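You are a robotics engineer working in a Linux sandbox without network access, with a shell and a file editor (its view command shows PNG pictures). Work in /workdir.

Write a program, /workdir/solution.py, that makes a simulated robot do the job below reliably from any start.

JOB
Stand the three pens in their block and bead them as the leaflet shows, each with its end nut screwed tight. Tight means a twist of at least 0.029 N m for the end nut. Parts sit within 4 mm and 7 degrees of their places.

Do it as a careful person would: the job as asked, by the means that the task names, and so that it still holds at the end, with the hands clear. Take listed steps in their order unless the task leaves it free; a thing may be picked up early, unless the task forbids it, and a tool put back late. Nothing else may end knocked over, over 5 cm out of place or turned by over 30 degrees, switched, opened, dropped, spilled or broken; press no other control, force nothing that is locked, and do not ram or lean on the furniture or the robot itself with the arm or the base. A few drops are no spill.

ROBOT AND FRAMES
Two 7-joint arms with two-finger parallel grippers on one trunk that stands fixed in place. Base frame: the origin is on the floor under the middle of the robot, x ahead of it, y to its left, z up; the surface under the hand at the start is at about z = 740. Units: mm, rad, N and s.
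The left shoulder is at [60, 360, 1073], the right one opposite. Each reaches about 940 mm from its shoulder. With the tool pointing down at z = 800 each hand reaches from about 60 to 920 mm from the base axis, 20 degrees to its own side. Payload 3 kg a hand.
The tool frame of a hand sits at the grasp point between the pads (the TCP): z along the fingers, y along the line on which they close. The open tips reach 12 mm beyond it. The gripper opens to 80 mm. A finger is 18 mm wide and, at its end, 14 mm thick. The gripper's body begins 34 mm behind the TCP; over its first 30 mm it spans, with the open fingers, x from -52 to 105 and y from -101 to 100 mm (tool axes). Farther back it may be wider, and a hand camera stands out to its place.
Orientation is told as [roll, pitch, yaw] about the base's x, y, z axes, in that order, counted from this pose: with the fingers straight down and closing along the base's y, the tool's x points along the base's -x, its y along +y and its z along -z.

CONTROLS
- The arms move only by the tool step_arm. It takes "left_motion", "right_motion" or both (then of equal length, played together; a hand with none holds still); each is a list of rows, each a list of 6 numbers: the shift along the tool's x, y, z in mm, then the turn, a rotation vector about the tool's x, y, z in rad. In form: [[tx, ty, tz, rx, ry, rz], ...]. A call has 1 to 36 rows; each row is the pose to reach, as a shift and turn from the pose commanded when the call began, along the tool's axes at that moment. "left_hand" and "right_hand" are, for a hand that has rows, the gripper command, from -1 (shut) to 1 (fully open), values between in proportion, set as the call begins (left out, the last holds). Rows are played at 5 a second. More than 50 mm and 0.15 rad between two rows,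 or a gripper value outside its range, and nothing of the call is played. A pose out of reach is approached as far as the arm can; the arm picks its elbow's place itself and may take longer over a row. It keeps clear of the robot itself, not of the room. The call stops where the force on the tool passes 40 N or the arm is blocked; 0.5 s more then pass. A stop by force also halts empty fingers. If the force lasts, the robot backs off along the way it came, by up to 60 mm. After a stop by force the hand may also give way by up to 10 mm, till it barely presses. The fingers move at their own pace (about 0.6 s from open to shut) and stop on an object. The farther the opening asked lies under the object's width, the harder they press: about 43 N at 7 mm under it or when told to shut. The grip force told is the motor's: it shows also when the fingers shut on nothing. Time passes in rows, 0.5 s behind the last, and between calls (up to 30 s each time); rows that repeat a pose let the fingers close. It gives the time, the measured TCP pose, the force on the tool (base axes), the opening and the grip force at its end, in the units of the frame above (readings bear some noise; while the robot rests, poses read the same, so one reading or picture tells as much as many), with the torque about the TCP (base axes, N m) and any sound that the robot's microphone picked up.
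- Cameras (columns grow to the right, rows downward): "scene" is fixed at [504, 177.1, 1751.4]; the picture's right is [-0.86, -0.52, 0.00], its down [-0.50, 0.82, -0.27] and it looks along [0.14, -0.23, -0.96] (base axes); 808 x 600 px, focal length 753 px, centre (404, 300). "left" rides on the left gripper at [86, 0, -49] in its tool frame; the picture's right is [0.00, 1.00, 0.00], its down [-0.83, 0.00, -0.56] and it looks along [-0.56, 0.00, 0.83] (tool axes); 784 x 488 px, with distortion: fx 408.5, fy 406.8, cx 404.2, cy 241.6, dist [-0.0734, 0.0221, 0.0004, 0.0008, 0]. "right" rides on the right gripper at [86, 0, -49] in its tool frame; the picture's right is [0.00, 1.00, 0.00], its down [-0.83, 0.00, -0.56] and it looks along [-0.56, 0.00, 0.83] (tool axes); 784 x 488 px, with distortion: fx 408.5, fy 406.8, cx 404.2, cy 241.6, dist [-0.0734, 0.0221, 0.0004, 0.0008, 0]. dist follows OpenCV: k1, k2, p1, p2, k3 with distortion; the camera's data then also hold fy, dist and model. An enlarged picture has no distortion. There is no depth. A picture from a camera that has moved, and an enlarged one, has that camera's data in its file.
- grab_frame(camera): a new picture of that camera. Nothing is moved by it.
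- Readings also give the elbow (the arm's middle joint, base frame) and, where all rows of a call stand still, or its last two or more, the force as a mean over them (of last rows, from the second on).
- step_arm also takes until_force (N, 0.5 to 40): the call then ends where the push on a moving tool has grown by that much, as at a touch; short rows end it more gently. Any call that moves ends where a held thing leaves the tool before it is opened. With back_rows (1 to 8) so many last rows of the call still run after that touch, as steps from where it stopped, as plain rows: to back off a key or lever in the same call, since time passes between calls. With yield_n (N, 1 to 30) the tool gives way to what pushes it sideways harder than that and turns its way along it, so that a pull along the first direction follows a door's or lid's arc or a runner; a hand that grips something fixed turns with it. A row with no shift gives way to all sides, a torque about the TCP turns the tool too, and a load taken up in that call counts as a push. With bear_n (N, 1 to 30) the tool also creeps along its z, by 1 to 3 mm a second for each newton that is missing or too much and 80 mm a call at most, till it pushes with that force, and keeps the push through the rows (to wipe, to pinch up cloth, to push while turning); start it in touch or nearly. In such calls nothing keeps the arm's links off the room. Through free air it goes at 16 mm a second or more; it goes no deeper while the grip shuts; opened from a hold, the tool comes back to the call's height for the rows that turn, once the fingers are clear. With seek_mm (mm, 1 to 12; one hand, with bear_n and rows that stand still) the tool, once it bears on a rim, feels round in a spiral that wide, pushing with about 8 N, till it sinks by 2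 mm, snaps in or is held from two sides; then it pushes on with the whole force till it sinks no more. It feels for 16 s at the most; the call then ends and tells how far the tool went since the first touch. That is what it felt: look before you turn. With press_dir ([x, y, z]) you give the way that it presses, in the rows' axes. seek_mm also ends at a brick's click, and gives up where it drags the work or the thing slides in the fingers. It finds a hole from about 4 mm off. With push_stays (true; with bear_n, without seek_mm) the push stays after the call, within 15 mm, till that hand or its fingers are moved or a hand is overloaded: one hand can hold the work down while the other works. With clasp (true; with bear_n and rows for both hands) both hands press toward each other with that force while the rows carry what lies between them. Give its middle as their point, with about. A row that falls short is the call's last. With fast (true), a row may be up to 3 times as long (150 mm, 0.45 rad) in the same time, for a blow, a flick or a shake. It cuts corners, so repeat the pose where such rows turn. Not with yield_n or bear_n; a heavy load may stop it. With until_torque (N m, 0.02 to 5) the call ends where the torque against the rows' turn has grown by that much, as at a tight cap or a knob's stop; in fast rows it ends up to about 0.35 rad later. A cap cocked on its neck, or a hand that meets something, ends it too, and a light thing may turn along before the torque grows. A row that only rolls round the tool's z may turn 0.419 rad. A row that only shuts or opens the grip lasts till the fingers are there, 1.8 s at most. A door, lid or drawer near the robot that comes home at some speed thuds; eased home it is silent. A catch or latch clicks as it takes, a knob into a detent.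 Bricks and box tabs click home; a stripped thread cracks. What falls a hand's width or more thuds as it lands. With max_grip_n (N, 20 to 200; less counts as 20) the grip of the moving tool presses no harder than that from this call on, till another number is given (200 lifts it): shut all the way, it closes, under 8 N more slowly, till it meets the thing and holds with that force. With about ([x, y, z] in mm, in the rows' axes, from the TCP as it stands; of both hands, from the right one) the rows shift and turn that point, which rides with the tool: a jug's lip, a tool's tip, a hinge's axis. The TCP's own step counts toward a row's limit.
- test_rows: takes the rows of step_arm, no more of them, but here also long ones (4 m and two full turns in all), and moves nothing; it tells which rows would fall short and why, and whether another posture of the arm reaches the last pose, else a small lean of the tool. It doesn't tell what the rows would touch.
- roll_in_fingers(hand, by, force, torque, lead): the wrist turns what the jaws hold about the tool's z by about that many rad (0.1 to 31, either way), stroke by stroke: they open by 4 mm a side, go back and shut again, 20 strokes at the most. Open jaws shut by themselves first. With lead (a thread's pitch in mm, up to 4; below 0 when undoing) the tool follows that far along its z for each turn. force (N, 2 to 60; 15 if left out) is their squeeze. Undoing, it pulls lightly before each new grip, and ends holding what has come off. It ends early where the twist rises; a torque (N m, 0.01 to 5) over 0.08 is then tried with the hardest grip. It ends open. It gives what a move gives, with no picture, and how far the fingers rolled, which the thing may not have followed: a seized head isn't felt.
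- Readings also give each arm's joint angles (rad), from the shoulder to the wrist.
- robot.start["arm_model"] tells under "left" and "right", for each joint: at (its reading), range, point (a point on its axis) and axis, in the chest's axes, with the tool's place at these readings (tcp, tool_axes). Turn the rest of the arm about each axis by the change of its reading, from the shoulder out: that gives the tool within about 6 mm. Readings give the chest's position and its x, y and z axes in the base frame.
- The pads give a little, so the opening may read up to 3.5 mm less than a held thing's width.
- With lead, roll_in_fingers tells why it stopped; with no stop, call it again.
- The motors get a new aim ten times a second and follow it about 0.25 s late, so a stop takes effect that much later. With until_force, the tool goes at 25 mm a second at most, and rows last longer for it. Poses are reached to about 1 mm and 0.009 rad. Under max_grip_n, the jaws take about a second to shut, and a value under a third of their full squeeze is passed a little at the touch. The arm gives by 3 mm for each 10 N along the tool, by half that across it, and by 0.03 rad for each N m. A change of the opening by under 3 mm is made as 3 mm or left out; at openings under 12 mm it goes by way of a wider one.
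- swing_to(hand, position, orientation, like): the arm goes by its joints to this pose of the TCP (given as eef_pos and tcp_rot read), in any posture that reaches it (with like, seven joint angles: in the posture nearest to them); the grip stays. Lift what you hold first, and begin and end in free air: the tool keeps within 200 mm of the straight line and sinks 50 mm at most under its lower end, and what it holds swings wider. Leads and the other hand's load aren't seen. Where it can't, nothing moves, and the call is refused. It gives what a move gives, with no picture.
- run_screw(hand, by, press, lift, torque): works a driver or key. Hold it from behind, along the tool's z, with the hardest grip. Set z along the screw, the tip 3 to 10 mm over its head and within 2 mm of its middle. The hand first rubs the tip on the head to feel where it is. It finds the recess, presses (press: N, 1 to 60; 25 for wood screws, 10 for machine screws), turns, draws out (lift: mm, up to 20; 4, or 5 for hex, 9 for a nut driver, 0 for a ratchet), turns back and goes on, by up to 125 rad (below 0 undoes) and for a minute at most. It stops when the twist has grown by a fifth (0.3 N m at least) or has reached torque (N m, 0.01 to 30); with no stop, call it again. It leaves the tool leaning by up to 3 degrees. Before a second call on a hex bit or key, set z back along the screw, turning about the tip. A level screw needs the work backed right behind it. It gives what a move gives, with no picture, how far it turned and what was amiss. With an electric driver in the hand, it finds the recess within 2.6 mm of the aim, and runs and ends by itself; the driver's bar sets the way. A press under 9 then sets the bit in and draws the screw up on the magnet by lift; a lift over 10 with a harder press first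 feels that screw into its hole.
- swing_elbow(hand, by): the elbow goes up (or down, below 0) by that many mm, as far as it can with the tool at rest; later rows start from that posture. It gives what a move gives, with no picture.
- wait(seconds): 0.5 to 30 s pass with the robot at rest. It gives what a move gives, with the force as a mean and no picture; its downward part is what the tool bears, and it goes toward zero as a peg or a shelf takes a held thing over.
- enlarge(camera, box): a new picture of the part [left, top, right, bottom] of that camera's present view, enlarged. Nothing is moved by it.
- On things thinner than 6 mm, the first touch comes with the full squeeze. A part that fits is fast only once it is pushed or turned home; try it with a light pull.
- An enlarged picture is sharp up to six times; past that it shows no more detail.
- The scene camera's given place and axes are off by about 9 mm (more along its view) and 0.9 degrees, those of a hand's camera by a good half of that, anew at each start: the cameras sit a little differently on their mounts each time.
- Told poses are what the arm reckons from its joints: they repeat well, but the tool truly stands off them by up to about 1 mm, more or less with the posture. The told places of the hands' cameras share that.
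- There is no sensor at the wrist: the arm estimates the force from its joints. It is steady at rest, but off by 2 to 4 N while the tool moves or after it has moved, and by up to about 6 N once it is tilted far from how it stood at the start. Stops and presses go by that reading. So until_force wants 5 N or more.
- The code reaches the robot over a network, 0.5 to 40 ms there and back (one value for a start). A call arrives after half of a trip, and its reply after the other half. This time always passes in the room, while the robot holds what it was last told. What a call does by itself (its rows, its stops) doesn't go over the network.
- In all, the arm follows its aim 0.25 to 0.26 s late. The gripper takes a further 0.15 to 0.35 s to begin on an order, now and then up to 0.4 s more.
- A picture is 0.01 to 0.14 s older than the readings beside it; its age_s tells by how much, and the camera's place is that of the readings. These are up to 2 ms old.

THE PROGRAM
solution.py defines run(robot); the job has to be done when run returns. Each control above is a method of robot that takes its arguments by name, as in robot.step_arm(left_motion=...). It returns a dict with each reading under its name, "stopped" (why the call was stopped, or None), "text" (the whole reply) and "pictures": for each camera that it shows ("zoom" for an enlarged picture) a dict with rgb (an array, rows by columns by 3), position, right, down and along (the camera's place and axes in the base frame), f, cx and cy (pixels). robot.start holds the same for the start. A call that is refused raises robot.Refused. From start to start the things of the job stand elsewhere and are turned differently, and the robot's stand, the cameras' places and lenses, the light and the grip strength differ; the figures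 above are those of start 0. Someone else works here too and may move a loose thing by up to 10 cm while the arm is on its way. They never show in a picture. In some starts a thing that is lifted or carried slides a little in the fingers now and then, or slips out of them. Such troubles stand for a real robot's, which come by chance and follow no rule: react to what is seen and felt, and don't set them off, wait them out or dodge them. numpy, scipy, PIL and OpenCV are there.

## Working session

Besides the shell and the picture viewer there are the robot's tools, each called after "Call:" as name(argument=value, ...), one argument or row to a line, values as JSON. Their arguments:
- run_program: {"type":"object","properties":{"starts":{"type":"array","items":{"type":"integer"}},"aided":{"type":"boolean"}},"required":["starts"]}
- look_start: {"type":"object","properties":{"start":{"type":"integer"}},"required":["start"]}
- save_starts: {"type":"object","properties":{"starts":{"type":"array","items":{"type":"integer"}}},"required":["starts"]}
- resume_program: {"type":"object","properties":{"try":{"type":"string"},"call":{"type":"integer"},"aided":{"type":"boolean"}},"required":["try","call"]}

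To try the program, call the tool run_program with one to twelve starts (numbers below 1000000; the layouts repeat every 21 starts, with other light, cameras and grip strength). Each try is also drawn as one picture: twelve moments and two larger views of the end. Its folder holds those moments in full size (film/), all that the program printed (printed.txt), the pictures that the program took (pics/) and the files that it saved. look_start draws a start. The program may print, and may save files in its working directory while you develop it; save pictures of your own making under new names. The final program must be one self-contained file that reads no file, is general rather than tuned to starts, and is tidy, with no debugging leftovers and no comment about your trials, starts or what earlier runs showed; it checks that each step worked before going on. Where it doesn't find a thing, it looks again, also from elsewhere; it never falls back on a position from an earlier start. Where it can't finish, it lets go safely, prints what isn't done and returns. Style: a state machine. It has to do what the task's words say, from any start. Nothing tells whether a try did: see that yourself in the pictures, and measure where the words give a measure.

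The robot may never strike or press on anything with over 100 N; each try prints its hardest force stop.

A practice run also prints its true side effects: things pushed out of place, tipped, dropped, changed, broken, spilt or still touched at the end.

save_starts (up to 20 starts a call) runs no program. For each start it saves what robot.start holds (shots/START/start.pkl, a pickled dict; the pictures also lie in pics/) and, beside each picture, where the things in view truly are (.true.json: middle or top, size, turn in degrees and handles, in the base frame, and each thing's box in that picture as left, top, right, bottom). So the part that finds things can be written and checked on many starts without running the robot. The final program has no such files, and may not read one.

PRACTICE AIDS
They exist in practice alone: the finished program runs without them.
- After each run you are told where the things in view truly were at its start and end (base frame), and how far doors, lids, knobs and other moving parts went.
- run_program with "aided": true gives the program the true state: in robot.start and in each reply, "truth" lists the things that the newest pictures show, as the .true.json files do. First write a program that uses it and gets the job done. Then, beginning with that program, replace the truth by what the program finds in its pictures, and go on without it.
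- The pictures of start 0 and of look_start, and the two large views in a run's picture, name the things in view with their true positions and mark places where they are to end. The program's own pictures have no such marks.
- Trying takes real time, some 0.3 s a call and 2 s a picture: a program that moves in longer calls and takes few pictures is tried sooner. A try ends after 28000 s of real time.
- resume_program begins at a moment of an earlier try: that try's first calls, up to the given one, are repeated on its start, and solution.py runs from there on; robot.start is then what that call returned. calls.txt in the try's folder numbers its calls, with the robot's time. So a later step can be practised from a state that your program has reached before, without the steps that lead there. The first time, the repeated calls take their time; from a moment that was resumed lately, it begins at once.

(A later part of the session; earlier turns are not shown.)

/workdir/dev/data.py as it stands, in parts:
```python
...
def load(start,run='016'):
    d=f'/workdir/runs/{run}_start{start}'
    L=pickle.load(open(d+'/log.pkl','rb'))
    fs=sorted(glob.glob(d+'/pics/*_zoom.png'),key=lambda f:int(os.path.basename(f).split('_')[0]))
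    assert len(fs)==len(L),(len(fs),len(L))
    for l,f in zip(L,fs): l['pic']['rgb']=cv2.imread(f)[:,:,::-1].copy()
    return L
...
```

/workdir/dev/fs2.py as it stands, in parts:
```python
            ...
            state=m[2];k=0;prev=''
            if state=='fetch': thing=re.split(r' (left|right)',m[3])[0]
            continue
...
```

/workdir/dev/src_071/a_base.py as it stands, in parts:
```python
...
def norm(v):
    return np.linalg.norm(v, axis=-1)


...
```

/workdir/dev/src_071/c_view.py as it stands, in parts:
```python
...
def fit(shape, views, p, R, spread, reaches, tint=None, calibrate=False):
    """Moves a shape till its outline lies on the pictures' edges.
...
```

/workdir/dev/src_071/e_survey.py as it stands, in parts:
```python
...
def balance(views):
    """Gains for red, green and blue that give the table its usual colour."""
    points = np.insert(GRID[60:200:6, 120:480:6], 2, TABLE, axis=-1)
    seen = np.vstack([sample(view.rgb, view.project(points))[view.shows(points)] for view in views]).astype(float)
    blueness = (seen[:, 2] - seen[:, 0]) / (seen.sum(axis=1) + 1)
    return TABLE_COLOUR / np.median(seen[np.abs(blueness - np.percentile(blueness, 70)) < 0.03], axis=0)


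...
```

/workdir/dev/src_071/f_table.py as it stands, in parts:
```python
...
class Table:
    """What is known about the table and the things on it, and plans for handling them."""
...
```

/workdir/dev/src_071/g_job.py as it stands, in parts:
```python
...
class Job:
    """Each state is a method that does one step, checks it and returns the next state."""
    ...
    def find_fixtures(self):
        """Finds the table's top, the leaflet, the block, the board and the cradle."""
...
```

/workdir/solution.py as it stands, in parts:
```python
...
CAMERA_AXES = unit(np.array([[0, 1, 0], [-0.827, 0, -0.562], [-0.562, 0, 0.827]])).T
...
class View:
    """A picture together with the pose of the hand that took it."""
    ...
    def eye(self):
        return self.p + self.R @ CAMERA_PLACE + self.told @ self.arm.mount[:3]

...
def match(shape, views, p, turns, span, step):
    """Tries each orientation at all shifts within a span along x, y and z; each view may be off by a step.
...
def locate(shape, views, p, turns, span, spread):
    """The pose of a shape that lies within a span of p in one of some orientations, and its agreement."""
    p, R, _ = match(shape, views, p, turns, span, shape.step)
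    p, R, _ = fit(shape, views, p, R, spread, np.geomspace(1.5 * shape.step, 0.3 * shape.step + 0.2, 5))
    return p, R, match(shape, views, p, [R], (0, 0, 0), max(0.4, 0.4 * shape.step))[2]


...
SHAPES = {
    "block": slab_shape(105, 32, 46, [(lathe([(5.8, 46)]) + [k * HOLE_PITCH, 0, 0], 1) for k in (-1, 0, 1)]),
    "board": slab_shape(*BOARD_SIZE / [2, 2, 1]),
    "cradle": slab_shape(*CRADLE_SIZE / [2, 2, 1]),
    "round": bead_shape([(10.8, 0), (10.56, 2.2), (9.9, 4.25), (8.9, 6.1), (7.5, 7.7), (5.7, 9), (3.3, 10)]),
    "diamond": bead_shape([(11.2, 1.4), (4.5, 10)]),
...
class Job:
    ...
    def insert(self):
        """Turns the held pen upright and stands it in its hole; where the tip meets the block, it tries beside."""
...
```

View /workdir/view/a.png

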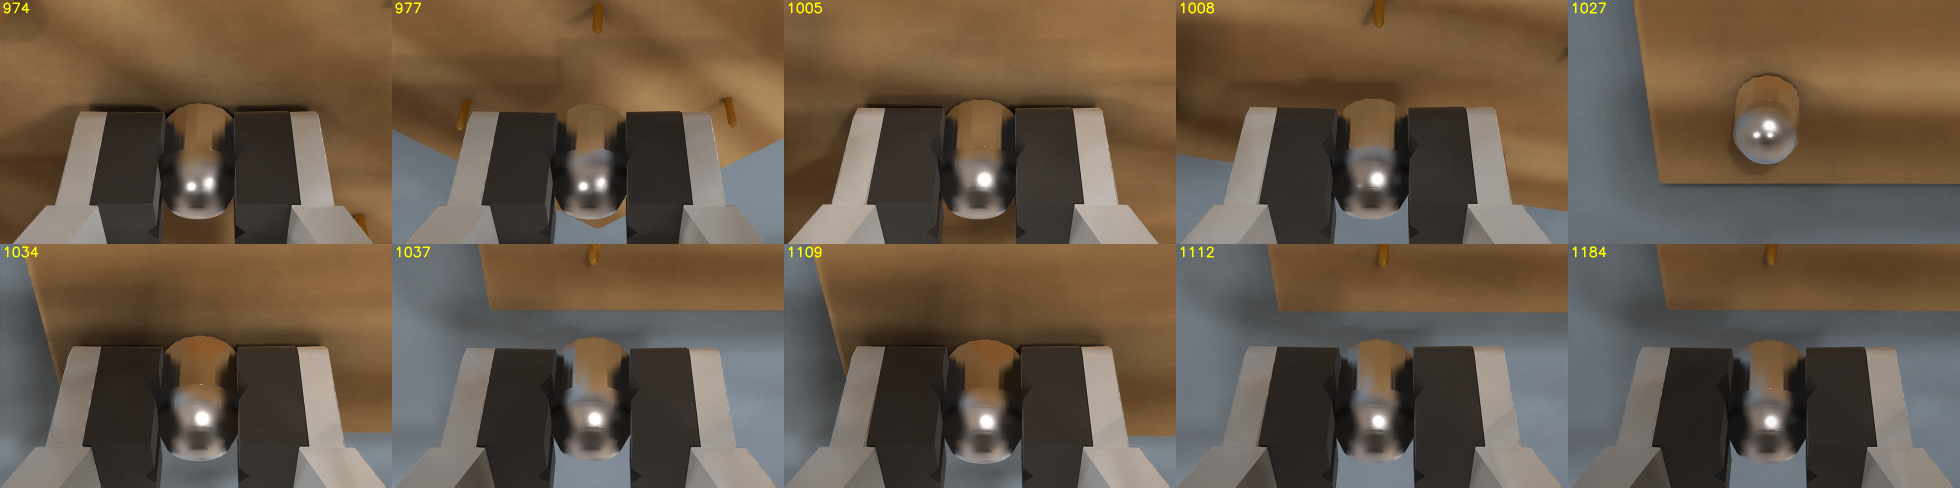

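```bash
cd /workdir && cat src/c_view.py && grep -n "class Grasp" -A75 src/*.py | cut -d- -f3- | cut -c1-130 | head -120
```

```text
# ---------------------------------------------------------------------------------------------- pictures

class View:
    """A picture together with the pose of the hand that took it."""

    def __init__(self, picture, arm):
        self.arm, self.rgb, self.told_f = arm, picture["rgb"], picture["f"]
        self.centre = np.array([picture["cx"], picture["cy"]]) - 0.5
        self.size = np.array(self.rgb.shape[1::-1])
        self.told = Rotation.from_matrix(np.c_[picture["right"], picture["down"], picture["along"]]).as_matrix()
        self.p, self.R, self.opening = arm.p, self.told @ CAMERA_AXES.T, arm.width
        self.images, self.fields = {}, {}

    @property
    def f(self):
        return self.told_f * (1 + self.arm.mount[6])

    @property
    def axes(self):
        return self.told @ turn(self.arm.mount[3:6])

    @property
    def eye(self):
        return self.p + self.R @ CAMERA_PLACE + self.told @ self.arm.mount[:3]

    def project(self, points):
        seen = (points - self.eye) @ self.axes
        return seen[..., :2] / np.maximum(seen[..., 2:], 5) * self.f + self.centre

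    def onto(self, pixels, z):
        """Where the rays of pixels meet the height z."""
        rays = np.insert((pixels - self.centre) / self.f, 2, 1, axis=-1) @ self.axes.T
        return self.eye + rays * ((z - self.eye[2]) / rays[..., 2:])

    def scale(self, point):
        """Pixels per mm at a point."""
        return self.f / np.maximum((point - self.eye) @ self.axes[:, 2], 5)

    def shows(self, points):
        """Which points lie inside the picture and not behind the hand's own fingers."""
        pixels = self.project(points)
        free = ((pixels > 4) & (pixels < self.size - 4)).all(axis=-1)
        eye, local = (self.eye - self.p) @ self.R, (points - self.p) @ self.R
        for x in (11.0, 0.0, -11.0):
            share = (x - eye[0]) / np.minimum(local[..., :1] - eye[0], -1e-6)
            cross = eye + share * (local - eye)
            beside = np.abs(cross[..., 1]) - self.opening / 2
            free &= ~((share[..., 0] < 1) & (cross[..., 2] < 15) & (beside > -3) & (beside < 23 - 0.5 * cross[..., 2]))
        return free

    def colours(self, points):
        """The balanced colours in which points show."""
        return sample(self.rgb, self.project(points)) * np.float32(self.arm.gains)

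    def image(self, blur):
        """The picture on a scale of even noise, blurred by about so many pixels."""
        blur = 2 ** (round(2 * np.log2(max(blur, 0.7))) / 2)
        if blur not in self.images:
            self.images[blur] = cv2.GaussianBlur(np.sqrt(self.rgb + np.float32(4)), (0, 0), blur)
        return self.images[blur]

    def edge_field(self, blur):
        """Per pixel, the doubled angle of the edge there as a vector of length 0 (no edge) to 1."""
        blur = 2 ** (round(2 * np.log2(max(blur, 0.7))) / 2)
        if blur not in self.fields:
            dx, dy = (cv2.Sobel(self.image(blur), cv2.CV_32F, k, 1 - k) for k in (1, 0))
            xx, yy, xy = (cv2.transform(a * b, np.ones((1, 3))) for a, b in ((dx, dx), (dy, dy), (dx, dy)))
            floor = 6 * np.median((xx + yy)[::4, ::4]) + 0.5 / blur ** 2
            self.fields[blur] = np.float32(np.dstack([xx - yy, 2 * xy]) / (xx + yy + floor)[..., None])
        return self.fields[blur]


def sample(image, pixels):
    """Values of an image at an array of pixel positions."""
    count = pixels.size // 2
    flat = np.zeros((count // 1024 + 1, 1024, 2), np.float32)
    flat.reshape(-1, 2)[:count] = pixels.reshape(-1, 2)
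    values = cv2.remap(image, flat, None, cv2.INTER_LINEAR, borderMode=cv2.BORDER_REPLICATE)
    return values.reshape((-1,) + image.shape[2:])[:count].reshape(pixels.shape[:-1] + image.shape[2:])


# ------------------------------------------------------------------------------------------------ shapes

def lathe(profile, count=24):
    """Points of a solid of revolution about z, from (radius, height) pairs."""
    angles = np.arange(count) * 2 * np.pi / count
    return np.vstack([np.c_[r * np.cos(angles), r * np.sin(angles), np.full(count, z)] for r, z in profile])


def cuboid(x, y, z):
    return np.array(list(itertools.product(x, y, z)), float)


class Shape:
    """Convex solids, whose outlines show, and rims: circles that show from the side (+z or -z) they face."""

    def __init__(self, solids, rims=(), step=1.0):
        self.solids, self.rims, self.step = solids, rims, step
        self.corners = cuboid(*zip(np.vstack(solids).min(axis=0), np.vstack(solids).max(axis=0)))
        self.middle = self.corners.mean(axis=0)

    def outline(self, view, p, R):
        """Points on the edges that the view should show, and their outward normals in the picture."""
        facing = unit(view.eye - p) @ R[:, 2]
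        points, normals = [], []
        for piece in self.solids + [rim for rim, side in self.rims if side * facing > 0.3]:
            placed = piece @ R.T + p
            pixels = view.project(placed)
            start = cv2.convexHull(pixels.astype(np.float32), returnPoints=False).ravel()
            end = np.roll(start, -1)
            edge = pixels[end] - pixels[start]
            length = norm(edge) / view.scale((placed[start] + placed[end]) / 2) + 1e-6
            total = np.cumsum(length)
            along = np.arange(self.step / 2, total[-1], self.step)
            i = np.searchsorted(total, along)
            share = ((total[i] - along) / length[i])[:, None]
            points.append(placed[start[i]] * share + placed[end[i]] * (1 - share))
            normals.append(unit(np.c_[edge[i, 1], -edge[i, 0]]))
        points, normals = np.vstack(points), np.vstack(normals)
        shown = view.shows(points)
        return points[shown], normals[shown]


def find_edges(view, points, normals, reach, tint=None):
    """Offsets (mm) along the normals to the strongest edges; with a tint, to where that tint ends."""
    scale = view.scale(points)
    offsets = np.linspace(-reach, reach, 21)
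    image = view.image(np.median(scale) * reach / 8)
    line = sample(image, view.project(points)[:, None] + offsets[:, None] * (normals * scale[:, None])[:, None])
    change = line[:, 2:] - line[:, :-2]
    strength = norm(change) if tint is None else np.maximum(-change @ tint, 1e-6)
    best = np.clip((strength * (1 - 0.4 * (offsets[1:-1] / reach) ** 2)).argmax(axis=1), 1, 17)
    before, peak, after = (strength[np.arange(len(best)), best + k] for k in (-1, 0, 1))
    fine = np.clip((before - after) / (2 * np.minimum(before - 2 * peak + after, -1e-6)), -1, 1)
    return (best + fine - 9) * reach / 10


def fit(shape, views, p, R, spread, reaches, tint=None, calibrate=False):
    """Moves a shape till its outline lies on the pictures' edges.

    The spread tells how far the pose may be off: three shifts and three turns, in base axes. With calibrate, the
    camera's mount is fitted too. Returns the pose and the share of the outline that found an edge.
    """
    arm = views[0].arm
    spread = np.r_[spread, MOUNT_SPREAD * calibrate] + 1e-6
    moved = np.r_[np.zeros(6), arm.mount * calibrate]
    for reach in reaches:
        middle, slopes, offsets = p + R @ shape.middle, [np.zeros((0, 13))], [np.zeros(0)]
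        for view in views:
            points, normals = shape.outline(view, p, R)
            if len(points):
                rays = (points - view.eye) @ view.axes
                radial = (normals * rays[:, :2]).sum(axis=1)
                across = np.c_[normals, -radial / rays[:, 2]]
                outward = across @ view.axes.T
                slopes.append(np.c_[outward, np.cross(points - middle, outward), -across, -np.cross(rays, across),
                                    radial])
                offsets.append(find_edges(view, points, normals, reach, tint if reach > 1.5 else None))
        slopes, offsets = np.vstack(slopes), np.concatenate(offsets)
        step = np.zeros(13)
        for width in (reach, reach / 2, reach / 4, reach / 6):
            weight = 1 / (1 + ((offsets - slopes @ step) / width) ** 2) ** 2 / (0.1 + reach ** 2 / 4)
            step = np.linalg.solve(slopes.T @ (slopes * weight[:, None]) + np.diag(spread ** -2),
                                   slopes.T @ (weight * offsets) - moved / spread ** 2)
        moved += step
        R = turn(step[3:6]) @ R
        p = middle + step[:3] - R @ shape.middle
        if calibrate:
            arm.mount = moved[6:].copy()
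    return p, R, (np.abs(offsets - slopes @ step) < reach / 3).sum() / max(len(offsets), 20)

src/f_table.py:195:class Grasp:
    """A way to hold a thing: the tool's pose when it is taken, and the thing's pose in the tool frame."""

    def __init__(self, arm, thing, p, R):
        self.arm, self.thing, self.p, self.R = arm, thing, p, R
        self.offset, self.axes = (thing.p - p) @ R, R.T @ thing.R
        self.width, self.opening = thing.span_at(p)
        self.bias = np.zeros(3)                     # how far the camera misplaces the thing in the hand

    @property
    def shape(self):
        """What the hand's camera sees of the held thing; None where it sees too little."""
        if self.thing.kind == "pen":
            return SHAPES["collar"] if 40 < -self.offset @ self.axes[:, 2] < 71 and self.axes[0, 2] > 0 else None
        return SHAPES[self.thing.kind] if isinstance(self.thing, Part) else None

    @property
    def place(self):
        """Where the held thing is now."""
        return self.arm.p + self.arm.R @ self.offset

    @property
    def upright_tilt(self):
        """The tool's tilt at which the thing stands upright."""
        return np.degrees(np.arctan2(self.axes[0, 2], -self.axes[2, 2]))

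    @property
    def righting_tilt(self):
        """The tilt for setting the thing on the table so that a bead or nut stands and a pen lies level, or None."""
        tilt = self.upright_tilt - 90 * (self.thing.kind == "pen")
        tilt = tilt if self.thing.kind == "nut" else wrapped(2 * tilt - 20) / 2 + 10
        allowed = np.clip(tilt, LEAST_TILT, MOST_TILT)
        return allowed if abs(tilt - allowed) < 24 and abs(self.axes[1, 2]) < 0.2 else None

    def pose(self, p, azimuth):
        """The tool's pose that holds the thing upright at p."""
        R = tool(azimuth, self.upright_tilt)
        return p - R @ self.offset, R

    def viewing_pose(self, seat, azimuth):
        """The tool's pose, with the thing upright, in which the camera sees a standing pen past the fingers."""
        R = tool(azimuth, self.upright_tilt)
        return seat + PEN_LENGTH * UP - R @ (5, 0, 41), R


class Table:
    """What is known about the table and the things on it, and plans for handling them."""

    def __init__(self, left, right):
        self.left, self.right = left, right
        self.block, self.board, self.cradle = Thing("pen", "block"), Thing("bead", "board"), Thing("pen", "cradle")
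        self.pens = [Pen(colour, slot) for slot, colour in enumerate(PATTERN, -1)]
        self.parts = [pen.parts[layer] for layer in range(4) for pen in self.pens]
        self.inside = np.zeros(GRID.shape[:2])      # distance from the table's edge
        self.free = self.inside > 0                 # where nothing has been found yet
        self.leaflet = np.zeros((0, 4))
        self.site = None                            # the block's pose for the work

    def loose(self, things):
        return [thing for thing in things if not thing.placed and thing.p is not None]

    def seat(self, pen, site=None):
        """Where a pen's tip stands in the block."""
        p, R = site or (self.block.p, self.block.R)
        return p + pen.slot * HOLE_PITCH * R[:, 0] + PEN_SEAT * UP

    def approach(self, site=None):
        """The azimuth square to the block that leads away from the robot."""
        across = (site or (self.block.p, self.block.R))[1][:, 1]
        return azimuth_of(across * np.sign(across[0]))

    def obstacles(self, *skipped, site=None, leeway=0, drift=0):
        """Balls for all that is on the table; with a site, as it will be once the pens stand in the block there."""
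        things = self.loose([self.board, self.cradle] + self.parts + self.pens + [self.block] * (site is None))
        balls = [self.leaflet] + [thing.balls() - [0, 0, 0, leeway * (thing is not self.block)]
                                  for thing in things if thing not in skipped]
```

```bash
cd /workdir && ls dev | tr '\n' ' '; grep -n "def look" -B1 -A28 src/b_arm.py; cat runs/071_start209/pics/1037_zoom.json; echo; cat dev/pl.py
```

```text
687_tighten.pkl colstat.pkl colstat.py data.py dead.py dz.py e1.py e10.py e2.py e3.py e4.py e5.py e6.py e7.py e8.py e9.py e9head.py ed.py exp.py fk.py fs.py fs2.py kin.py l.py layouts.pkl lg.py lib0.py maps.py mc.py mounts.pkl mounts2.pkl nutstat.pkl nutstat.py off.py pl.py plan_test.py ps.py rounds.py rounds2.py rounds3.py rv.py sheet.py show.py slides.py solution_063.py solution_064.py solution_071.py src_063 src_064 src_071 st.py st2.py t1.py t2.py t3.py t4.py t5.py t6.py v0.py v1.py x1.py x2.py xp.py z_dev.py 204-
205:    def look(self, points=None, margin=12.0):
206-        """An undistorted picture: the whole view, or enlarged around some points."""
207-        size = np.array(self.robot.start["pictures"][self.side]["rgb"].shape[1::-1])
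208-        low, high = np.zeros(2), size
209-        if points is not None:
210-            lens = self.robot.start["pictures"][self.side]
211-            seen = (np.atleast_2d(points) - self.p - self.R @ (CAMERA_PLACE + CAMERA_AXES @ self.mount[:3]))
212-            seen = seen @ self.R @ CAMERA_AXES @ turn(self.mount[3:6])
213-            depth = np.maximum(seen[:, 2:], 20)
214-            slope = seen[:, :2] / depth
215-            slope *= 1 + lens["dist"][0] * np.minimum(norm(slope)[:, None], 1.2) ** 2
216-            corners = np.r_[slope - margin / depth, slope + margin / depth] * lens["f"] + [lens["cx"], lens["cy"]]
217-            half = size / 2 * np.clip((np.ptp(corners, axis=0) / size).max(), 1 / 6, 1)
218-            middle = np.clip((corners.min(axis=0) + corners.max(axis=0)) / 2, half, size - half)
219-            low, high = middle - half, middle + half
220-        reply = self.robot.enlarge(camera=self.side, box=[int(v) for v in (*low, *high)])
221-        return View(reply["pictures"]["zoom"], self)
222-
223-    def stereo(self, p, R, baseline, points, margin=12.0):
224-        """Two pictures of some points, from both sides of a pose."""
225-        views = []
226-        for side in (-1, 1):
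227-            if norm(self.p - p - side * baseline * R[:, 1]) > 3:
228-                self.go(p + side * baseline * R[:, 1], R, rest=1)
229-            views.append(self.look(points, margin))
230-        return views
{"position": [695.8, -266.8, 839.5], "right": [-0.0021, 1.0, 0.0051], "down": [0.8265, -0.0012, 0.5629], "along": [0.5629, 0.0054, -0.8265], "f": 1147.9, "cx": 450.5, "cy": -230.6, "age_s": 0.025}
import sys,glob,json,os
d='/workdir/runs/'+sys.argv[1]
calls=[l.split() for l in open(d+'/calls.txt')]
enl=[(int(c[0]),float(c[1])) for c in calls if c[3]=='enlarge']
fs=sorted(glob.glob(d+'/pics/*_zoom.json'),key=lambda f:int(os.path.basename(f).split('_')[0]))
print(len(enl),len(fs))
for (n,t),f in zip(enl,fs):
    if int(sys.argv[2])<=n<=int(sys.argv[3]):
        j=json.load(open(f)); print(n,t,os.path.basename(f),j['position'],[round(x,2) for x in j['along']],j['f'])
```

```bash
cd /workdir && sed -n 1,60p src/d_shapes.py; grep -n "^def match" -A62 src/*.py | cut -d- -f3- | cut -c1-130; cat dev/slides.py | head -40
```

```text
def match(shape, views, p, turns, span, step):
    """Tries each orientation at all shifts within a span along x, y and z; each view may be off by a step.

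    Returns the best place and orientation, and how well the outline agrees with the edges there (0 to 1).
    """
    counts = np.ceil(np.divide(span, step)).astype(int)
    shifts = (np.indices(2 * counts + 1).reshape(3, -1).T - counts) * np.divide(span, np.maximum(counts, 1))
    middle, layers = p + turns[0] @ shape.middle, []
    for view in views:
        pitch = view.scale(middle) * step
        cells = (view.project(middle + shifts) - view.project(middle)) / pitch
        low = np.floor(cells.min(axis=0)) - 1
        lattice = np.indices(np.int32(np.ceil(cells.max(axis=0)) - low + 2)).T + low
        layers.append((view, view.edge_field(pitch / 2), lattice * pitch, cells - low))
    best = (-np.inf, p, turns[0], 0.0)
    for R in turns:
        totals, count = np.zeros(len(shifts)), 0
        for view, field, moves, cells in layers:
            points, normals = shape.outline(view, middle - R @ shape.middle, R)
            if len(points):
                doubled = np.float32(np.c_[normals[:, 0] ** 2 - normals[:, 1] ** 2, 2 * normals.prod(axis=1)])
                edges = sample(field, np.float32(view.project(points)) + np.float32(moves[:, :, None]))
                scores = edges.reshape(*moves.shape[:2], -1) @ doubled.ravel()
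                totals += sample(0.1 * scores + 0.9 * cv2.dilate(scores, np.ones((3, 3))), cells)
                count += len(points)
        if totals.max() - 0.3 * count > best[0]:
            place = middle + shifts[totals.argmax()] - R @ shape.middle
            best = (totals.max() - 0.3 * count, place, R, totals.max() / max(count, 20))
    return best[1:]


def locate(shape, views, p, turns, span, spread):
    """The pose of a shape that lies within a span of p in one of some orientations, and its agreement."""
    p, R, _ = match(shape, views, p, turns, span, shape.step)
    p, R, _ = fit(shape, views, p, R, spread, np.geomspace(1.5 * shape.step, 0.3 * shape.step + 0.2, 5))
    return p, R, match(shape, views, p, [R], (0, 0, 0), max(0.4, 0.4 * shape.step))[2]


def pointing(axis):
    """An orientation whose z is the given axis."""
    pivot = np.cross(UP, axis)
    return turn(unit(pivot + [1e-9, 0, 0]) * np.arctan2(norm(pivot), axis[2]))


def bead_shape(half_profile):
    rims = [(lathe([(r, side * z)]), side) for r, z in ((2.8, 10), (1.7, 8.9)) for side in (1, -1)]
    return Shape([lathe([(r, side * z) for r, z in half_profile for side in (1, -1)])], rims, 0.8)


def slab_shape(x, y, z, rims=()):
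    """A wooden slab with eased edges, standing on its origin."""
    return Shape([np.vstack([cuboid((-x, x), (-y, y), (0.9, z - 0.5)),
                             cuboid((-x, x), (0.6 - y, y - 0.6), (0.4, z))])], rims, 3.0)


def rod(start):
    return lathe([(1.0, start), (1.0, PEN_LENGTH - 0.6), (0.5, PEN_LENGTH)], 12)


src/d_shapes.py:2:def match(shape, views, p, turns, span, step):
    """Tries each orientation at all shifts within a span along x, y and z; each view may be off by a step.

    Returns the best place and orientation, and how well the outline agrees with the edges there (0 to 1).
    """
    counts = np.ceil(np.divide(span, step)).astype(int)
    shifts = (np.indices(2 * counts + 1).reshape(3, -1).T - counts) * np.divide(span, np.maximum(counts, 1))
    middle, layers = p + turns[0] @ shape.middle, []
    for view in views:
        pitch = view.scale(middle) * step
        cells = (view.project(middle + shifts) - view.project(middle)) / pitch
        low = np.floor(cells.min(axis=0)) - 1
        lattice = np.indices(np.int32(np.ceil(cells.max(axis=0)) - low + 2)).T + low
        layers.append((view, view.edge_field(pitch / 2), lattice * pitch, cells - low))
    best = (-np.inf, p, turns[0], 0.0)
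    for R in turns:
        totals, count = np.zeros(len(shifts)), 0
        for view, field, moves, cells in layers:
            points, normals = shape.outline(view, middle - R @ shape.middle, R)
            if len(points):
                doubled = np.float32(np.c_[normals[:, 0] ** 2 - normals[:, 1] ** 2, 2 * normals.prod(axis=1)])
                edges = sample(field, np.float32(view.project(points)) + np.float32(moves[:, :, None]))
                scores = edges.reshape(*moves.shape[:2], -1) @ doubled.ravel()
                totals += sample(0.1 * scores + 0.9 * cv2.dilate(scores, np.ones((3, 3))), cells)
                count += len(points)
        if totals.max() - 0.3 * count > best[0]:
            place = middle + shifts[totals.argmax()] - R @ shape.middle
            best = (totals.max() - 0.3 * count, place, R, totals.max() / max(count, 20))
    return best[1:]


def locate(shape, views, p, turns, span, spread):
    """The pose of a shape that lies within a span of p in one of some orientations, and its agreement."""
    p, R, _ = match(shape, views, p, turns, span, shape.step)
    p, R, _ = fit(shape, views, p, R, spread, np.geomspace(1.5 * shape.step, 0.3 * shape.step + 0.2, 5))
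    return p, R, match(shape, views, p, [R], (0, 0, 0), max(0.4, 0.4 * shape.step))[2]


def pointing(axis):
    """An orientation whose z is the given axis."""
    pivot = np.cross(UP, axis)
    return turn(unit(pivot + [1e-9, 0, 0]) * np.arctan2(norm(pivot), axis[2]))


def bead_shape(half_profile):
    rims = [(lathe([(r, side * z)]), side) for r, z in ((2.8, 10), (1.7, 8.9)) for side in (1, -1)]
    return Shape([lathe([(r, side * z) for r, z in half_profile for side in (1, -1)])], rims, 0.8)


def slab_shape(x, y, z, rims=()):
    """A wooden slab with eased edges, standing on its origin."""
    return Shape([np.vstack([cuboid((-x, x), (-y, y), (0.9, z - 0.5)),
                             cuboid((-x, x), (0.6 - y, y - 0.6), (0.4, z))])], rims, 3.0)


def rod(start):
    return lathe([(1.0, start), (1.0, PEN_LENGTH - 0.6), (0.5, PEN_LENGTH)], 12)


HOLE_PITCH, BLOCK_SIZE, BOARD_SIZE = 70.0, np.array([210.0, 64.0, 46.0]), np.array([195.6, 151.6, 8.0])
PEGS, PEG_TOP = cuboid((-72, -24, 24, 72), (-50, 0, 50), (0,)), 17.5
CRADLE_SIZE = np.array([149.0, 90.0, 6.5])
SUPPORTS = cuboid((-50.5, 0, 50.5), (-23, 30), (0,))    # the pens' rods point along the cradle's y
import re,glob,sys
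# in-hand measurements: print where the held thing moved
for d in sorted(glob.glob('/workdir/runs/029_*')+glob.glob('/workdir/runs/034_*')+glob.glob('/workdir/runs/025_*')):
    st=None; out=[]; nl=0
    for l in open(d+'/dev_log.txt'):
        m=re.match(r'\[(\d+) (\d+)s\] (\S+)(.*)',l)
        if not m: continue
        if not l.split('] ',1)[1].startswith(' '):
            st=m[3]; nl+= st=='lift'
            continue
        m2=re.match(r'\[(\d+) (\d+)s\]\s+locate 1 \[(.*?)\] moved \[(.*?)\] axis \[(.*?)\] agree (\S+) \| (.*?) err \[(.*?)\]',l)
    for l in open(d+'/dev_log.txt'):
        m=re.match(r'\[(\d+) (\d+)s\] (\S+)',l)
        if m: st=m[3]; k=0; nl2=st; continue
        m2=re.match(r'\[(\d+) (\d+)s\]\s+locate 1 \[(.*?)\] moved \[(.*?)\] axis \[(.*?)\] agree (\S+) \| (.*?) err \[(.*?)\]',l)
        if m2 and st in('lift','insert','thread'):
            mv=[float(x) for x in m2[4].split()]; z=float(m2[3].split()[2])
            if (st!='thread' or z>905) and sum(x*x for x in mv)**.5>2.2: out.append(f"{m2[1]}:{st}:{m2[7][:12]}:{mv}:{m2[6]}")
    print(d.split('/')[-1],nl,out)
```

```bash
cd /workdir && cat > dev/inhand.py <<'E'
import sys,json,glob,os,cv2,numpy as np,types
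sys.path.insert(0,'/workdir')
import importlib.util
spec=importlib.util.spec_from_file_location('S',os.environ.get('SOL','/workdir/solution.py')); S=importlib.util.module_from_spec(spec); spec.loader.exec_module(S)
def view(run,n,width=12.5,mount=None):
    j=json.load(open(f'/workdir/runs/{run}/pics/{n:03d}_zoom.json'))
    j={k:np.array(v) if isinstance(v,list) else v for k,v in j.items()}
    j['rgb']=cv2.imread(f'/workdir/runs/{run}/pics/{n:03d}_zoom.png')[:,:,::-1].copy()
    told=S.Rotation.from_matrix(np.c_[j['right'],j['down'],j['along']]).as_matrix()
    R=told@S.CAMERA_AXES.T
    arm=types.SimpleNamespace(p=j['position']-R@S.CAMERA_PLACE,R=R,width=width,mount=np.zeros(7) if mount is None else mount,gains=np.ones(3))
    return S.View(j,arm),arm
if __name__=='__main__':
    run='071_start209'; sh=S.SHAPES['nut']
    for a,b in ((974,977),(1005,1008),(1034,1037),(1109,1112),(1181,1184),(1253,1256),(1325,1328),(1397,1400),(1469,1472)):
        v,arm=view(run,a)
        p0=np.r_[arm.p[:2],756.]
        p,R,ag=S.locate(sh,[v],p0,[np.eye(3)],(5,4,0),[2,2,.1,0,0,0])
        off=(p-arm.p)@arm.R
        out=[]
        for n in (a,b):
            v,arm=view(run,n); p=arm.p+arm.R@off
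            q,Q,ag=S.locate(sh,[v],p,[np.eye(3)],(0,0,7),np.r_[0.3,0.3,2.6,0.15*np.abs(arm.R[:,1])])
            prof=[S.match(sh,[v],p+z*S.UP,[np.eye(3)],(0,0,0),sh.step)[2] for z in np.arange(-7,7.1,1)]
            print(n,np.round(off,1),'slid',np.round((q-p)@arm.R,1),round(ag,2),np.round(prof,2))
E
python3 dev/inhand.py
```

```text
974 [-6.3 -2.   5. ] slid [-0.  -0.  -0.5] 0.49 [ 0.06 -0.03  0.07  0.12  0.12  0.03  0.38  0.51  0.51  0.02 -0.13 -0.16
 -0.09 -0.02 -0.09]
977 [-6.3 -2.   5. ] slid [ 0.  -0.  -0.5] 0.31 [ 0.04 -0.08 -0.08 -0.01 -0.02 -0.12  0.13  0.31  0.27  0.27  0.11 -0.03
 -0.15 -0.08 -0.13]
1005 [-5.7 -2.5  4.7] slid [-0.  -0.1 -0.8] 0.48 [ 0.08 -0.02  0.24  0.42  0.39  0.15  0.37  0.41  0.48  0.19  0.04  0.04
  0.04 -0.02 -0.08]
1008 [-5.7 -2.5  4.7] slid [-0.  -0.   3.9] 0.43 [ 0.17  0.03  0.34  0.5   0.45 -0.08  0.14  0.38  0.38  0.04  0.02 -0.03
 -0.01  0.04 -0.  ]
1034 [-6.2 -2.6  4.8] slid [ 0.  -0.  -0.3] 0.41 [-0.02  0.06  0.29  0.28  0.05  0.17  0.36  0.39  0.45  0.12  0.11  0.1
  0.02 -0.13 -0.14]
1037 [-6.2 -2.6  4.8] slid [ 0.  -0.   5.3] 0.24 [ 0.12  0.08  0.29  0.27  0.12  0.12  0.34  0.4   0.41  0.12  0.05 -0.
 -0.03 -0.1  -0.14]
1109 [-5.5 -3.1  5.1] slid [-0.  -0.1 -1.7] 0.39 [-0.03 -0.04 -0.12  0.06  0.09  0.08  0.11  0.21  0.39  0.42  0.14  0.19
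  0.16  0.11  0.07]
1112 [-5.5 -3.1  5.1] slid [-0.  -0.1 -1.4] 0.4 [-0.   -0.01 -0.01  0.1   0.12  0.11  0.1   0.25  0.38  0.42  0.13  0.12
  0.11  0.11  0.11]
1181 [-4.6 -3.2  4.6] slid [ 0.   0.  -1.6] 0.41 [-0.02 -0.02 -0.1   0.04  0.09  0.1   0.15  0.21  0.42  0.43  0.15  0.19
  0.17  0.15  0.12]
1184 [-4.6 -3.2  4.6] slid [-0.  -0.1 -1.4] 0.41 [0.05 0.05 0.02 0.09 0.13 0.1  0.15 0.22 0.4  0.42 0.13 0.14 0.15 0.16
 0.15]
1253 [-5.4 -2.   5.2] slid [ 0.  -0.  -1.2] 0.47 [ 0.17  0.11 -0.09  0.06  0.04  0.04  0.15  0.34  0.45  0.46  0.13  0.09
  0.08 -0.04  0.03]
1256 [-5.4 -2.   5.2] slid [ 0.  -0.  -1.2] 0.43 [ 0.14  0.09  0.11  0.18  0.1   0.02  0.15  0.29  0.46  0.44  0.05 -0.02
 -0.08 -0.05  0.01]
1325 [-5.9 -3.5  4.8] slid [ 0.  -0.1 -0.6] 0.45 [0.09 0.05 0.14 0.17 0.15 0.3  0.47 0.43 0.43 0.34 0.22 0.29 0.31 0.32
 0.32]
1328 [-5.9 -3.5  4.8] slid [-0.  -0.1 -0.2] 0.44 [0.17 0.11 0.19 0.19 0.13 0.22 0.45 0.44 0.42 0.31 0.2  0.25 0.31 0.39
 0.42]
1397 [-4.5 -2.7  4.2] slid [-0.  -0.1 -1.5] 0.47 [ 0.03  0.02  0.05  0.27  0.26  0.07  0.14  0.31  0.45  0.49  0.09  0.13
  0.1  -0.08 -0.1 ]
1400 [-4.5 -2.7  4.2] slid [-0.  -0.   4.2] 0.24 [ 0.06  0.06  0.13  0.32  0.3   0.12  0.1   0.27  0.49  0.51  0.14  0.06
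  0.05 -0.05 -0.02]
1469 [-5.5 -3.1  5. ] slid [-0.  -0.1 -1.3] 0.37 [-0.03 -0.07 -0.02  0.1   0.08  0.15  0.22  0.26  0.4   0.3   0.14  0.19
  0.15  0.09  0.06]
1472 [-5.5 -3.1  5. ] slid [-0.  -0.1 -0.9] 0.37 [0.12 0.1  0.03 0.12 0.11 0.13 0.12 0.32 0.37 0.23 0.12 0.1  0.1  0.13
 0.17]
```

```bash
cd /workdir && for r in 062 063 064 067 071; do for d in runs/${r}_*; do c=$(grep -c "sit well" $d/printed.txt); [ $c -gt 0 ] && echo "$d $c $(grep 'sit well' $d/printed.txt | sort | uniq -c | tr '\n' ';')"; done; done; cat runs/06[2347]_*/printed.txt runs/071_*/printed.txt | grep -E "Setback|Not found" | sed -E 's/\[[^]]*\]//; s/row [0-9]+//; s/(white|red|yellow|blue|green|orange|purple|pink|teal|black) //; s/(round|diamond|barrel) //; s/(left|right) //g' | sort | uniq -c | sort -rn | cut -c1-170; python3 dev/pl.py 071_start209 0 100 | cut -c1-90
```

```text
runs/062_start160 1       1 Setback in lift: the steel nut does not sit well in the fingers;
runs/062_start168 1       1 Setback in lift: the black pen does not sit well in the fingers;
runs/063_start183 1       1 Setback in lift: the steel nut does not sit well in the fingers;
runs/064_start192 1       1 Setback in lift: the steel nut does not sit well in the fingers;
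runs/064_start193 1       1 Setback in lift: the steel nut does not sit well in the fingers;
runs/067_start207 1       1 Setback in thread: the steel nut does not sit well in the fingers;
runs/071_start209 7       6 Setback in lift: the steel nut does not sit well in the fingers;      1 Setback in thread: the purple barrel bead does not sit well in the fingers;
     30 Setback in choose: there is no way to take hold of the next thing
     29 Not found: the steel nut
     17 Setback in fetch: the bead is not where it was
     16 Not found: the bead
     13 Setback in thread: the arm did not get to : stopped in  (hand): the held thing the tool; the commanded pose is now the measuone
     10 Setback in thread: the bead does not go onto the rod
     10 Setback in lift: the steel nut does not sit well in the fingers
      9 Setback in fetch: the steel nut is not where it was
      8 Not found: the pen
      8 Not found: the bead, the purple barrel bead, the pink diamond bead
      7 Setback in set_down: the arm did not get to : stopped in  (hand): the held thing the tool; the commanded pose is now the measuone
      5 Setback in insert: the arm did not get to : stopped in  (hand): the held thing the tool; the commanded pose is now the measuone
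      4 Setback in insert: the pen is not between the fingers
      3 Setback in insert: the arm was stopped in its swing: stopped (hand): the held thing the tool; the commanded pose is now the measuone
      3 Setback in fetch: the fingers did not get hold of the steel nut
      2 Setback in fetch: the pen is not where it was
      1 Setback in thread: the steel nut does not sit well in the fingers
      1 Setback in thread: the steel nut does not show on the pen
      1 Setback in thread: the rod of the pen is not where it was
      1 Setback in thread: the bead does not sit well in the fingers
      1 Setback in lift: the pen does not sit well in the fingers
      1 Setback in insert: the pen does not stand in its hole
      1 Setback in hold_pen: the pen is not where it was
      1 Setback in fetch: the fingers did not get hold of the pen block
      1 Setback in check_all: not all of the parts show on the pens
390 390
3 4.3 003_zoom.json [564.5, -379.9, 1122.8] [0.41, 0.0, -0.91] 381.8
5 6.1 006_zoom.json [564.6, -219.7, 1122.3] [0.41, 0.0, -0.91] 381.8
7 7.9 008_zoom.json [564.2, -60.5, 1123.1] [0.41, 0.01, -0.91] 381.8
11 13.9 013_zoom.json [563.5, 381.1, 1122.8] [0.41, 0.0, -0.91] 381.8
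13 15.7 015_zoom.json [563.1, 220.1, 1122.6] [0.41, 0.0, -0.91] 381.8
15 18.1 018_zoom.json [564.7, 59.3, 1123.6] [0.41, 0.0, -0.91] 381.8
17 22.9 020_zoom.json [564.4, 284.7, 1003.2] [0.52, -0.2, -0.83] 381.8
19 25.6 023_zoom.json [486.9, 79.4, 1002.7] [0.53, -0.2, -0.83] 381.8
24 30.9 029_zoom.json [641.9, 138.1, 999.8] [0.15, -0.05, -0.99] 381.8
29 37.2 035_zoom.json [488.8, 196.1, 909.7] [0.76, -0.29, -0.58] 381.8
34 42.9 041_zoom.json [531.0, 81.4, 970.6] [0.43, 0.36, -0.83] 381.8
39 49.9 047_zoom.json [597.0, 252.6, 970.1] [0.09, -0.55, -0.83] 381.8
43 53.8 052_zoom.json [782.6, 168.7, 991.7] [-0.27, -0.31, -0.91] 381.8
48 59.1 058_zoom.json [697.3, 173.8, 1012.7] [-0.07, 0.0, -1.0] 381.8
53 70.4 064_zoom.json [676.5, 21.6, 991.3] [0.0, 0.41, -0.91] 381.8
59 80.5 071_zoom.json [554.6, -131.0, 982.5] [0.55, 0.13, -0.83] 381.8
61 82.6 074_zoom.json [602.9, -344.6, 984.4] [0.55, 0.13, -0.83] 381.8
65 86.9 078_zoom.json [539.3, -247.2, 889.5] [0.79, 0.19, -0.58] 381.8
70 92.6 084_zoom.json [638.9, -317.8, 951.1] [0.16, 0.54, -0.83] 381.8
75 99.6 091_zoom.json [596.4, -139.5, 950.1] [0.39, -0.4, -0.83] 381.8
79 103.4 095_zoom.json [798.8, -104.7, 970.5] [-0.05, -0.41, -0.91] 381.8
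84 114.5 102_zoom.json [725.1, -148.5, 992.4] [-0.07, -0.04, -1.0] 381.8
89 120.7 108_zoom.json [793.9, -286.2, 972.1] [-0.23, 0.35, -0.91] 381.8
96 134.1 117_zoom.json [614.9, -39.9, 1003.3] [0.36, 0.43, -0.83] 757.8
98 135.8 119_zoom.json [523.2, 38.2, 1003.6] [0.36, 0.43, -0.83] 756.3
```

```bash
cd /workdir && nproc && cat > dev/inhand2.py <<'E'
import sys,json,glob,os,cv2,pickle,types,numpy as np
sys.path.insert(0,'/workdir/dev')
from inhand import S,view
from multiprocessing import Pool
cv2.setNumThreads(1)
def metas(run):
    fs=sorted(glob.glob(f'/workdir/runs/{run}/pics/*_zoom.json'),key=lambda f:int(os.path.basename(f).split('_')[0]))
    return [(int(os.path.basename(f).split('_')[0]),json.load(open(f))) for f in fs]
def mount_right(run,ms):
    wide=[]
    for n,j in ms:
        if j['f']>450: break
        wide.append((n,j))
    arms=[types.SimpleNamespace(mount=np.zeros(7),gains=np.ones(3),calibrated=True) for _ in range(2)]
    ov=[]
    for k,arm in enumerate(arms):
        vs=[view(run,n,80)[0] for n,j in wide[3*k:3*k+3]]
        for v in vs: v.arm=arm
        arm.gains=S.balance(vs); ov+=vs
    job=S.Job.__new__(S.Job); job.right,job.left=arms; job.table=S.Table(job.left,job.right); job.overview=ov; job.misses=0
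    job.find_fixtures(); t=job.table
    vs=[]
    for n,j in wide[6:]:
        pos,al=np.array(j['position']),np.array(j['along']); hit=pos+al*(750-pos[2])/al[2]
        if pos[2]<1080 and np.linalg.norm(hit-t.board.p)<np.linalg.norm(hit-t.block.p) and np.linalg.norm(hit-t.board.p)<125:
            v=view(run,n,80)[0]; v.arm=arms[0]; vs.append(v)
    vs=vs[-8:]
    sh=S.fit(S.SHAPES['board'],vs,t.board.p,t.board.R,[10,10,1.5,0,0,0.1],(16,12,8,5,3,2,1.4,1,1),S.WOOD_TINT,calibrate=True)[2]
    return arms[0].mount,sh,len(vs)
def one(run):
    ms=metas(run)
    try: mount,share,nv=mount_right(run,ms)
    except Exception as e: return run,None,str(e),[]
    hand=[(n,j) for n,j in ms if 1030<j['f']<1230 and j['cy']<-100]
    out=[]; sh=S.SHAPES['nut']
    for k,((a,ja),(b,jb)) in enumerate(zip(hand,hand[1:])):
        d=np.subtract(jb['position'],ja['position'])
        if abs(d[2]-30)>3 or np.hypot(*d[:2])>4 or b-a>4 or ja['position'][1]>-60 or abs(ja['along'][2]+.83)>.03: continue
        v,arm=view(run,a,mount=mount)
        z=min((756,754,746),key=lambda z:abs(arm.p[2]-5-z))
        p,R,ag=S.locate(sh,[v],np.r_[arm.p[:2],z],[np.eye(3)],(3,2,0),[2,2,.1,0,0,0])
        off=(p-arm.p)@arm.R; off[1]=0
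        pics=[a,b]+([hand[k+2][0]] if k+2<len(hand) and hand[k+2][1]['position'][2]>950 and hand[k+2][0]-b<16 else [])
        axes=arm.R.T
        for i,n in enumerate(pics):
            v,arm=view(run,n,mount=mount); p=arm.p+arm.R@off; R=arm.R@axes; res=[]
            for span in (7,1):
                q,Q,ag=S.locate(sh,[v],p,[R],(0,0,span),np.r_[0.3,0.3,2.6,0.15*np.abs(arm.R[:,1])])
                res+=[((q-p+(Q-R)@sh.middle)@arm.R)[2],ag]
            out.append((n,i,*res))
    return run,mount,share,out
if __name__=='__main__':
    runs=[os.path.basename(d) for r in ('062','063','064','067','071') for d in sorted(glob.glob(f'/workdir/runs/{r}_*'))]
    with Pool(os.cpu_count()) as P: res=P.map(one,runs,1)
    pickle.dump(res,open('/workdir/dev/inhand2.pkl','wb'))
    n=bo=bn=0
    for run,m,share,out in res:
        if m is None or share<0.55: print(run,'skip',share); continue
        for pic,i,s7,a7,s1,a1 in out:
            old=abs(s7)>3 or a7<0.33
            s,a=(s7,a7) if a7>a1 else (s1,a1)
            new=abs(s)>3 or a<0.33
            n+=1;bo+=old;bn+=new
            if old or new: print(run,pic,i,np.round([s7,a7,s1,a1],2),old,new)
    print(n,bo,bn)
E
time OMP_NUM_THREADS=1 python3 dev/inhand2.py 2>&1 | tail -70
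```

```text
2
062_start160 833 1 [-6.86  0.15 -0.78  0.42] True False
062_start165 295 1 [-3.09  0.62  0.17  0.23] True True
062_start169 861 1 [-4.45  0.64  0.28  0.3 ] True True
062_start169 869 2 [-6.47  0.28  0.5   0.13] True True
062_start170 628 1 [-5.07  0.69 -0.08  0.26] True True
062_start170 636 2 [-4.94  0.66  0.09  0.16] True True
063_start172 295 0 [-0.    0.29 -0.    0.29] True True
063_start172 298 1 [ 4.34  0.29 -0.53  0.18] True True
063_start172 324 0 [-3.8   0.48 -0.87  0.35] True True
063_start176 229 0 [5.79 0.46 0.1  0.31] True True
063_start176 232 1 [ 6.29  0.43 -0.16  0.28] True True
064_start193 338 0 [ 4.31  0.39 -0.2   0.1 ] True True
064_start193 341 1 [ 4.33  0.53 -0.09  0.17] True True
067_start197 796 0 [-4.62  0.67 -0.03  0.46] True True
067_start204 299 1 [-3.65  0.29  0.04  0.48] True False
067_start207 264 1 [-3.2   0.58 -0.11  0.32] True True
071_start210 852 1 [ 4.5   0.59 -0.2   0.63] True False
071_start211 281 1 [5.26 0.29 0.51 0.27] True True
071_start211 778 1 [3.91 0.53 0.1  0.56] True False
071_start214 334 0 [ 5.79  0.23 -0.08  0.24] True True
071_start214 337 1 [-0.92  0.29 -0.92  0.29] True True
521 21 17
real	1m53.904s
user	3m15.345s
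sys	0m22.106s
```

```bash
cd /workdir && cat > dev/inhand3.py <<'E'
import pickle,sys,numpy as np
sys.path.insert(0,'/workdir/dev')
from inhand import S,view
res=pickle.load(open('/workdir/dev/inhand2.pkl','rb'))
run,mount,share,out=[r for r in res if r[0]=='071_start209'][0]
print(np.round(mount,4),share); print(np.round(out,2))
sh=S.SHAPES['nut']
for h,a,b in ((967,974,977),(997,1005,1008),(1027,1034,1037),(1102,1109,1112),(1174,1181,1184),(1246,1253,1256),(1318,1325,1328),(1390,1397,1400),(1462,1469,1472)):
    v,arm=view(run,h,30,mount)
    p0={967:[730,-171],997:[730,-219]}.get(h,[780,-267])
    p,_,ag0=S.locate(sh,[v],np.r_[p0,756.],[np.eye(3)],(12,12,0),[2,2,.3,0,0,0])
    v,arm=view(run,a,mount=mount); off=(p-arm.p)@arm.R; y=off[1]; off[1]=0; axes=arm.R.T
    line=f'{h} {np.round(p,1)} {ag0:.2f} off {np.round(off,1)} y {y:.1f}'
    for n in (a,b):
        v,arm=view(run,n,mount=mount); p=arm.p+arm.R@off
        for span in (7,1):
            q,Q,ag=S.locate(sh,[v],p,[arm.R@axes],(0,0,span),np.r_[0.3,0.3,2.6,0.15*np.abs(arm.R[:,1])])
            line+=f' | {((q-p)@arm.R)[2]:.1f} {ag:.2f}'
    print(line)
E
python3 dev/inhand3.py; grep -n '"nut"' src/d_shapes.py; grep -n "def holds" -A6 src/*.py
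```

```text
[ 4.1251e+00 -5.4549e+00 -4.7670e-01 -2.3000e-03  1.5000e-03 -2.3000e-03
  3.0000e-04] 0.7904328018223234
[[ 9.740e+02  0.000e+00 -1.100e-01  8.500e-01 -1.100e-01  8.500e-01]
 [ 9.770e+02  1.000e+00 -1.700e-01  6.600e-01 -1.700e-01  6.600e-01]
 [ 9.850e+02  2.000e+00 -1.000e-01  8.200e-01 -1.000e-01  8.200e-01]
 [ 1.005e+03  0.000e+00 -6.000e-02  7.700e-01 -6.000e-02  7.700e-01]
 [ 1.008e+03  1.000e+00 -7.000e-02  8.000e-01 -7.000e-02  8.000e-01]
 [ 1.017e+03  2.000e+00 -5.000e-02  7.200e-01 -5.000e-02  7.200e-01]
 [ 1.034e+03  0.000e+00 -1.800e-01  7.300e-01 -1.800e-01  7.300e-01]
 [ 1.037e+03  1.000e+00 -5.000e-02  6.600e-01 -5.000e-02  6.600e-01]
 [ 1.109e+03  0.000e+00 -1.700e-01  8.200e-01 -1.700e-01  8.200e-01]
 [ 1.112e+03  1.000e+00  1.000e-02  6.700e-01  1.000e-02  6.700e-01]
 [ 1.181e+03  0.000e+00 -7.000e-02  8.400e-01 -7.000e-02  8.400e-01]
 [ 1.184e+03  1.000e+00  2.000e-02  7.100e-01  2.000e-02  7.100e-01]
 [ 1.253e+03  0.000e+00 -1.200e-01  8.400e-01 -1.200e-01  8.400e-01]
 [ 1.256e+03  1.000e+00 -0.000e+00  7.300e-01 -0.000e+00  7.300e-01]
 [ 1.325e+03  0.000e+00 -4.000e-02  7.200e-01 -4.000e-02  7.200e-01]
 [ 1.328e+03  1.000e+00  1.200e-01  6.600e-01  1.200e-01  6.600e-01]
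 [ 1.397e+03  0.000e+00 -1.000e-01  7.700e-01 -1.000e-01  7.700e-01]
 [ 1.400e+03  1.000e+00  1.000e-02  6.400e-01  1.000e-02  6.400e-01]
 [ 1.469e+03  0.000e+00 -5.000e-02  8.100e-01 -5.000e-02  8.100e-01]
 [ 1.472e+03  1.000e+00  1.300e-01  6.800e-01  1.300e-01  6.800e-01]
 [ 1.480e+03  2.000e+00  0.000e+00  8.200e-01  0.000e+00  8.200e-01]]
967 [ 730.3 -171.6  756. ] 0.88 off [1.  0.  4.9] y 1.1 | 0.3 0.80 | 0.3 0.80 | 0.3 0.60 | 0.3 0.60
997 [ 730.3 -219.3  756. ] 0.82 off [1.4 0.  4.7] y -0.5 | 0.4 0.80 | 0.4 0.80 | 0.4 0.79 | 0.4 0.79
1027 [ 780.1 -266.9  756. ] 0.86 off [2.4 0.  4.8] y 0.1 | -0.0 0.72 | -0.0 0.72 | 0.1 0.65 | 0.1 0.65
1102 [ 780.  -267.4  756. ] 0.86 off [0.9 0.  5.1] y 0.2 | -0.0 0.82 | -0.0 0.82 | 0.2 0.67 | 0.2 0.67
1174 [ 780.9 -267.1  756. ] 0.87 off [1.  0.  4.6] y 0.6 | 0.4 0.81 | 0.4 0.81 | 0.6 0.67 | 0.6 0.67
1246 [ 781.  -266.9  756. ] 0.87 off [0.7 0.  5.2] y 0.9 | 0.2 0.82 | 0.2 0.82 | 5.4 0.41 | 0.3 0.70
1318 [ 781.4 -267.9  756. ] 0.86 off [1.5 0.  4.8] y 0.8 | 0.4 0.67 | 0.4 0.67 | 0.7 0.62 | 0.7 0.62
1390 [ 781.4 -267.8  756. ] 0.88 off [1.1 0.  4.2] y -0.1 | 0.4 0.75 | 0.4 0.75 | 0.6 0.62 | 0.6 0.62
1462 [ 781.1 -267.8  756. ] 0.86 off [1.6 0.  5. ] y 0.0 | 0.0 0.81 | 0.0 0.81 | 0.2 0.69 | 0.2 0.69
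74:    "nut": Shape([lathe([(5.8, -8), (6.5, -7.3), (6.5, 1.4), (5.3, 5.5), (2.8, 7.4), (0.3, 8)])],
115:    if kind != "nut":
src/f_table.py:107:def holds(arm, width):
src/f_table.py-108-    """Whether the shut fingers are about a width apart."""
src/f_table.py-109-    return -4.5 < arm.width - width < 5
src/f_table.py-110-
src/f_table.py-111-
src/f_table.py-112-def gap_on_table(first, second):
src/f_table.py-113-    """The least gap between two sets of balls, seen from above."""
```

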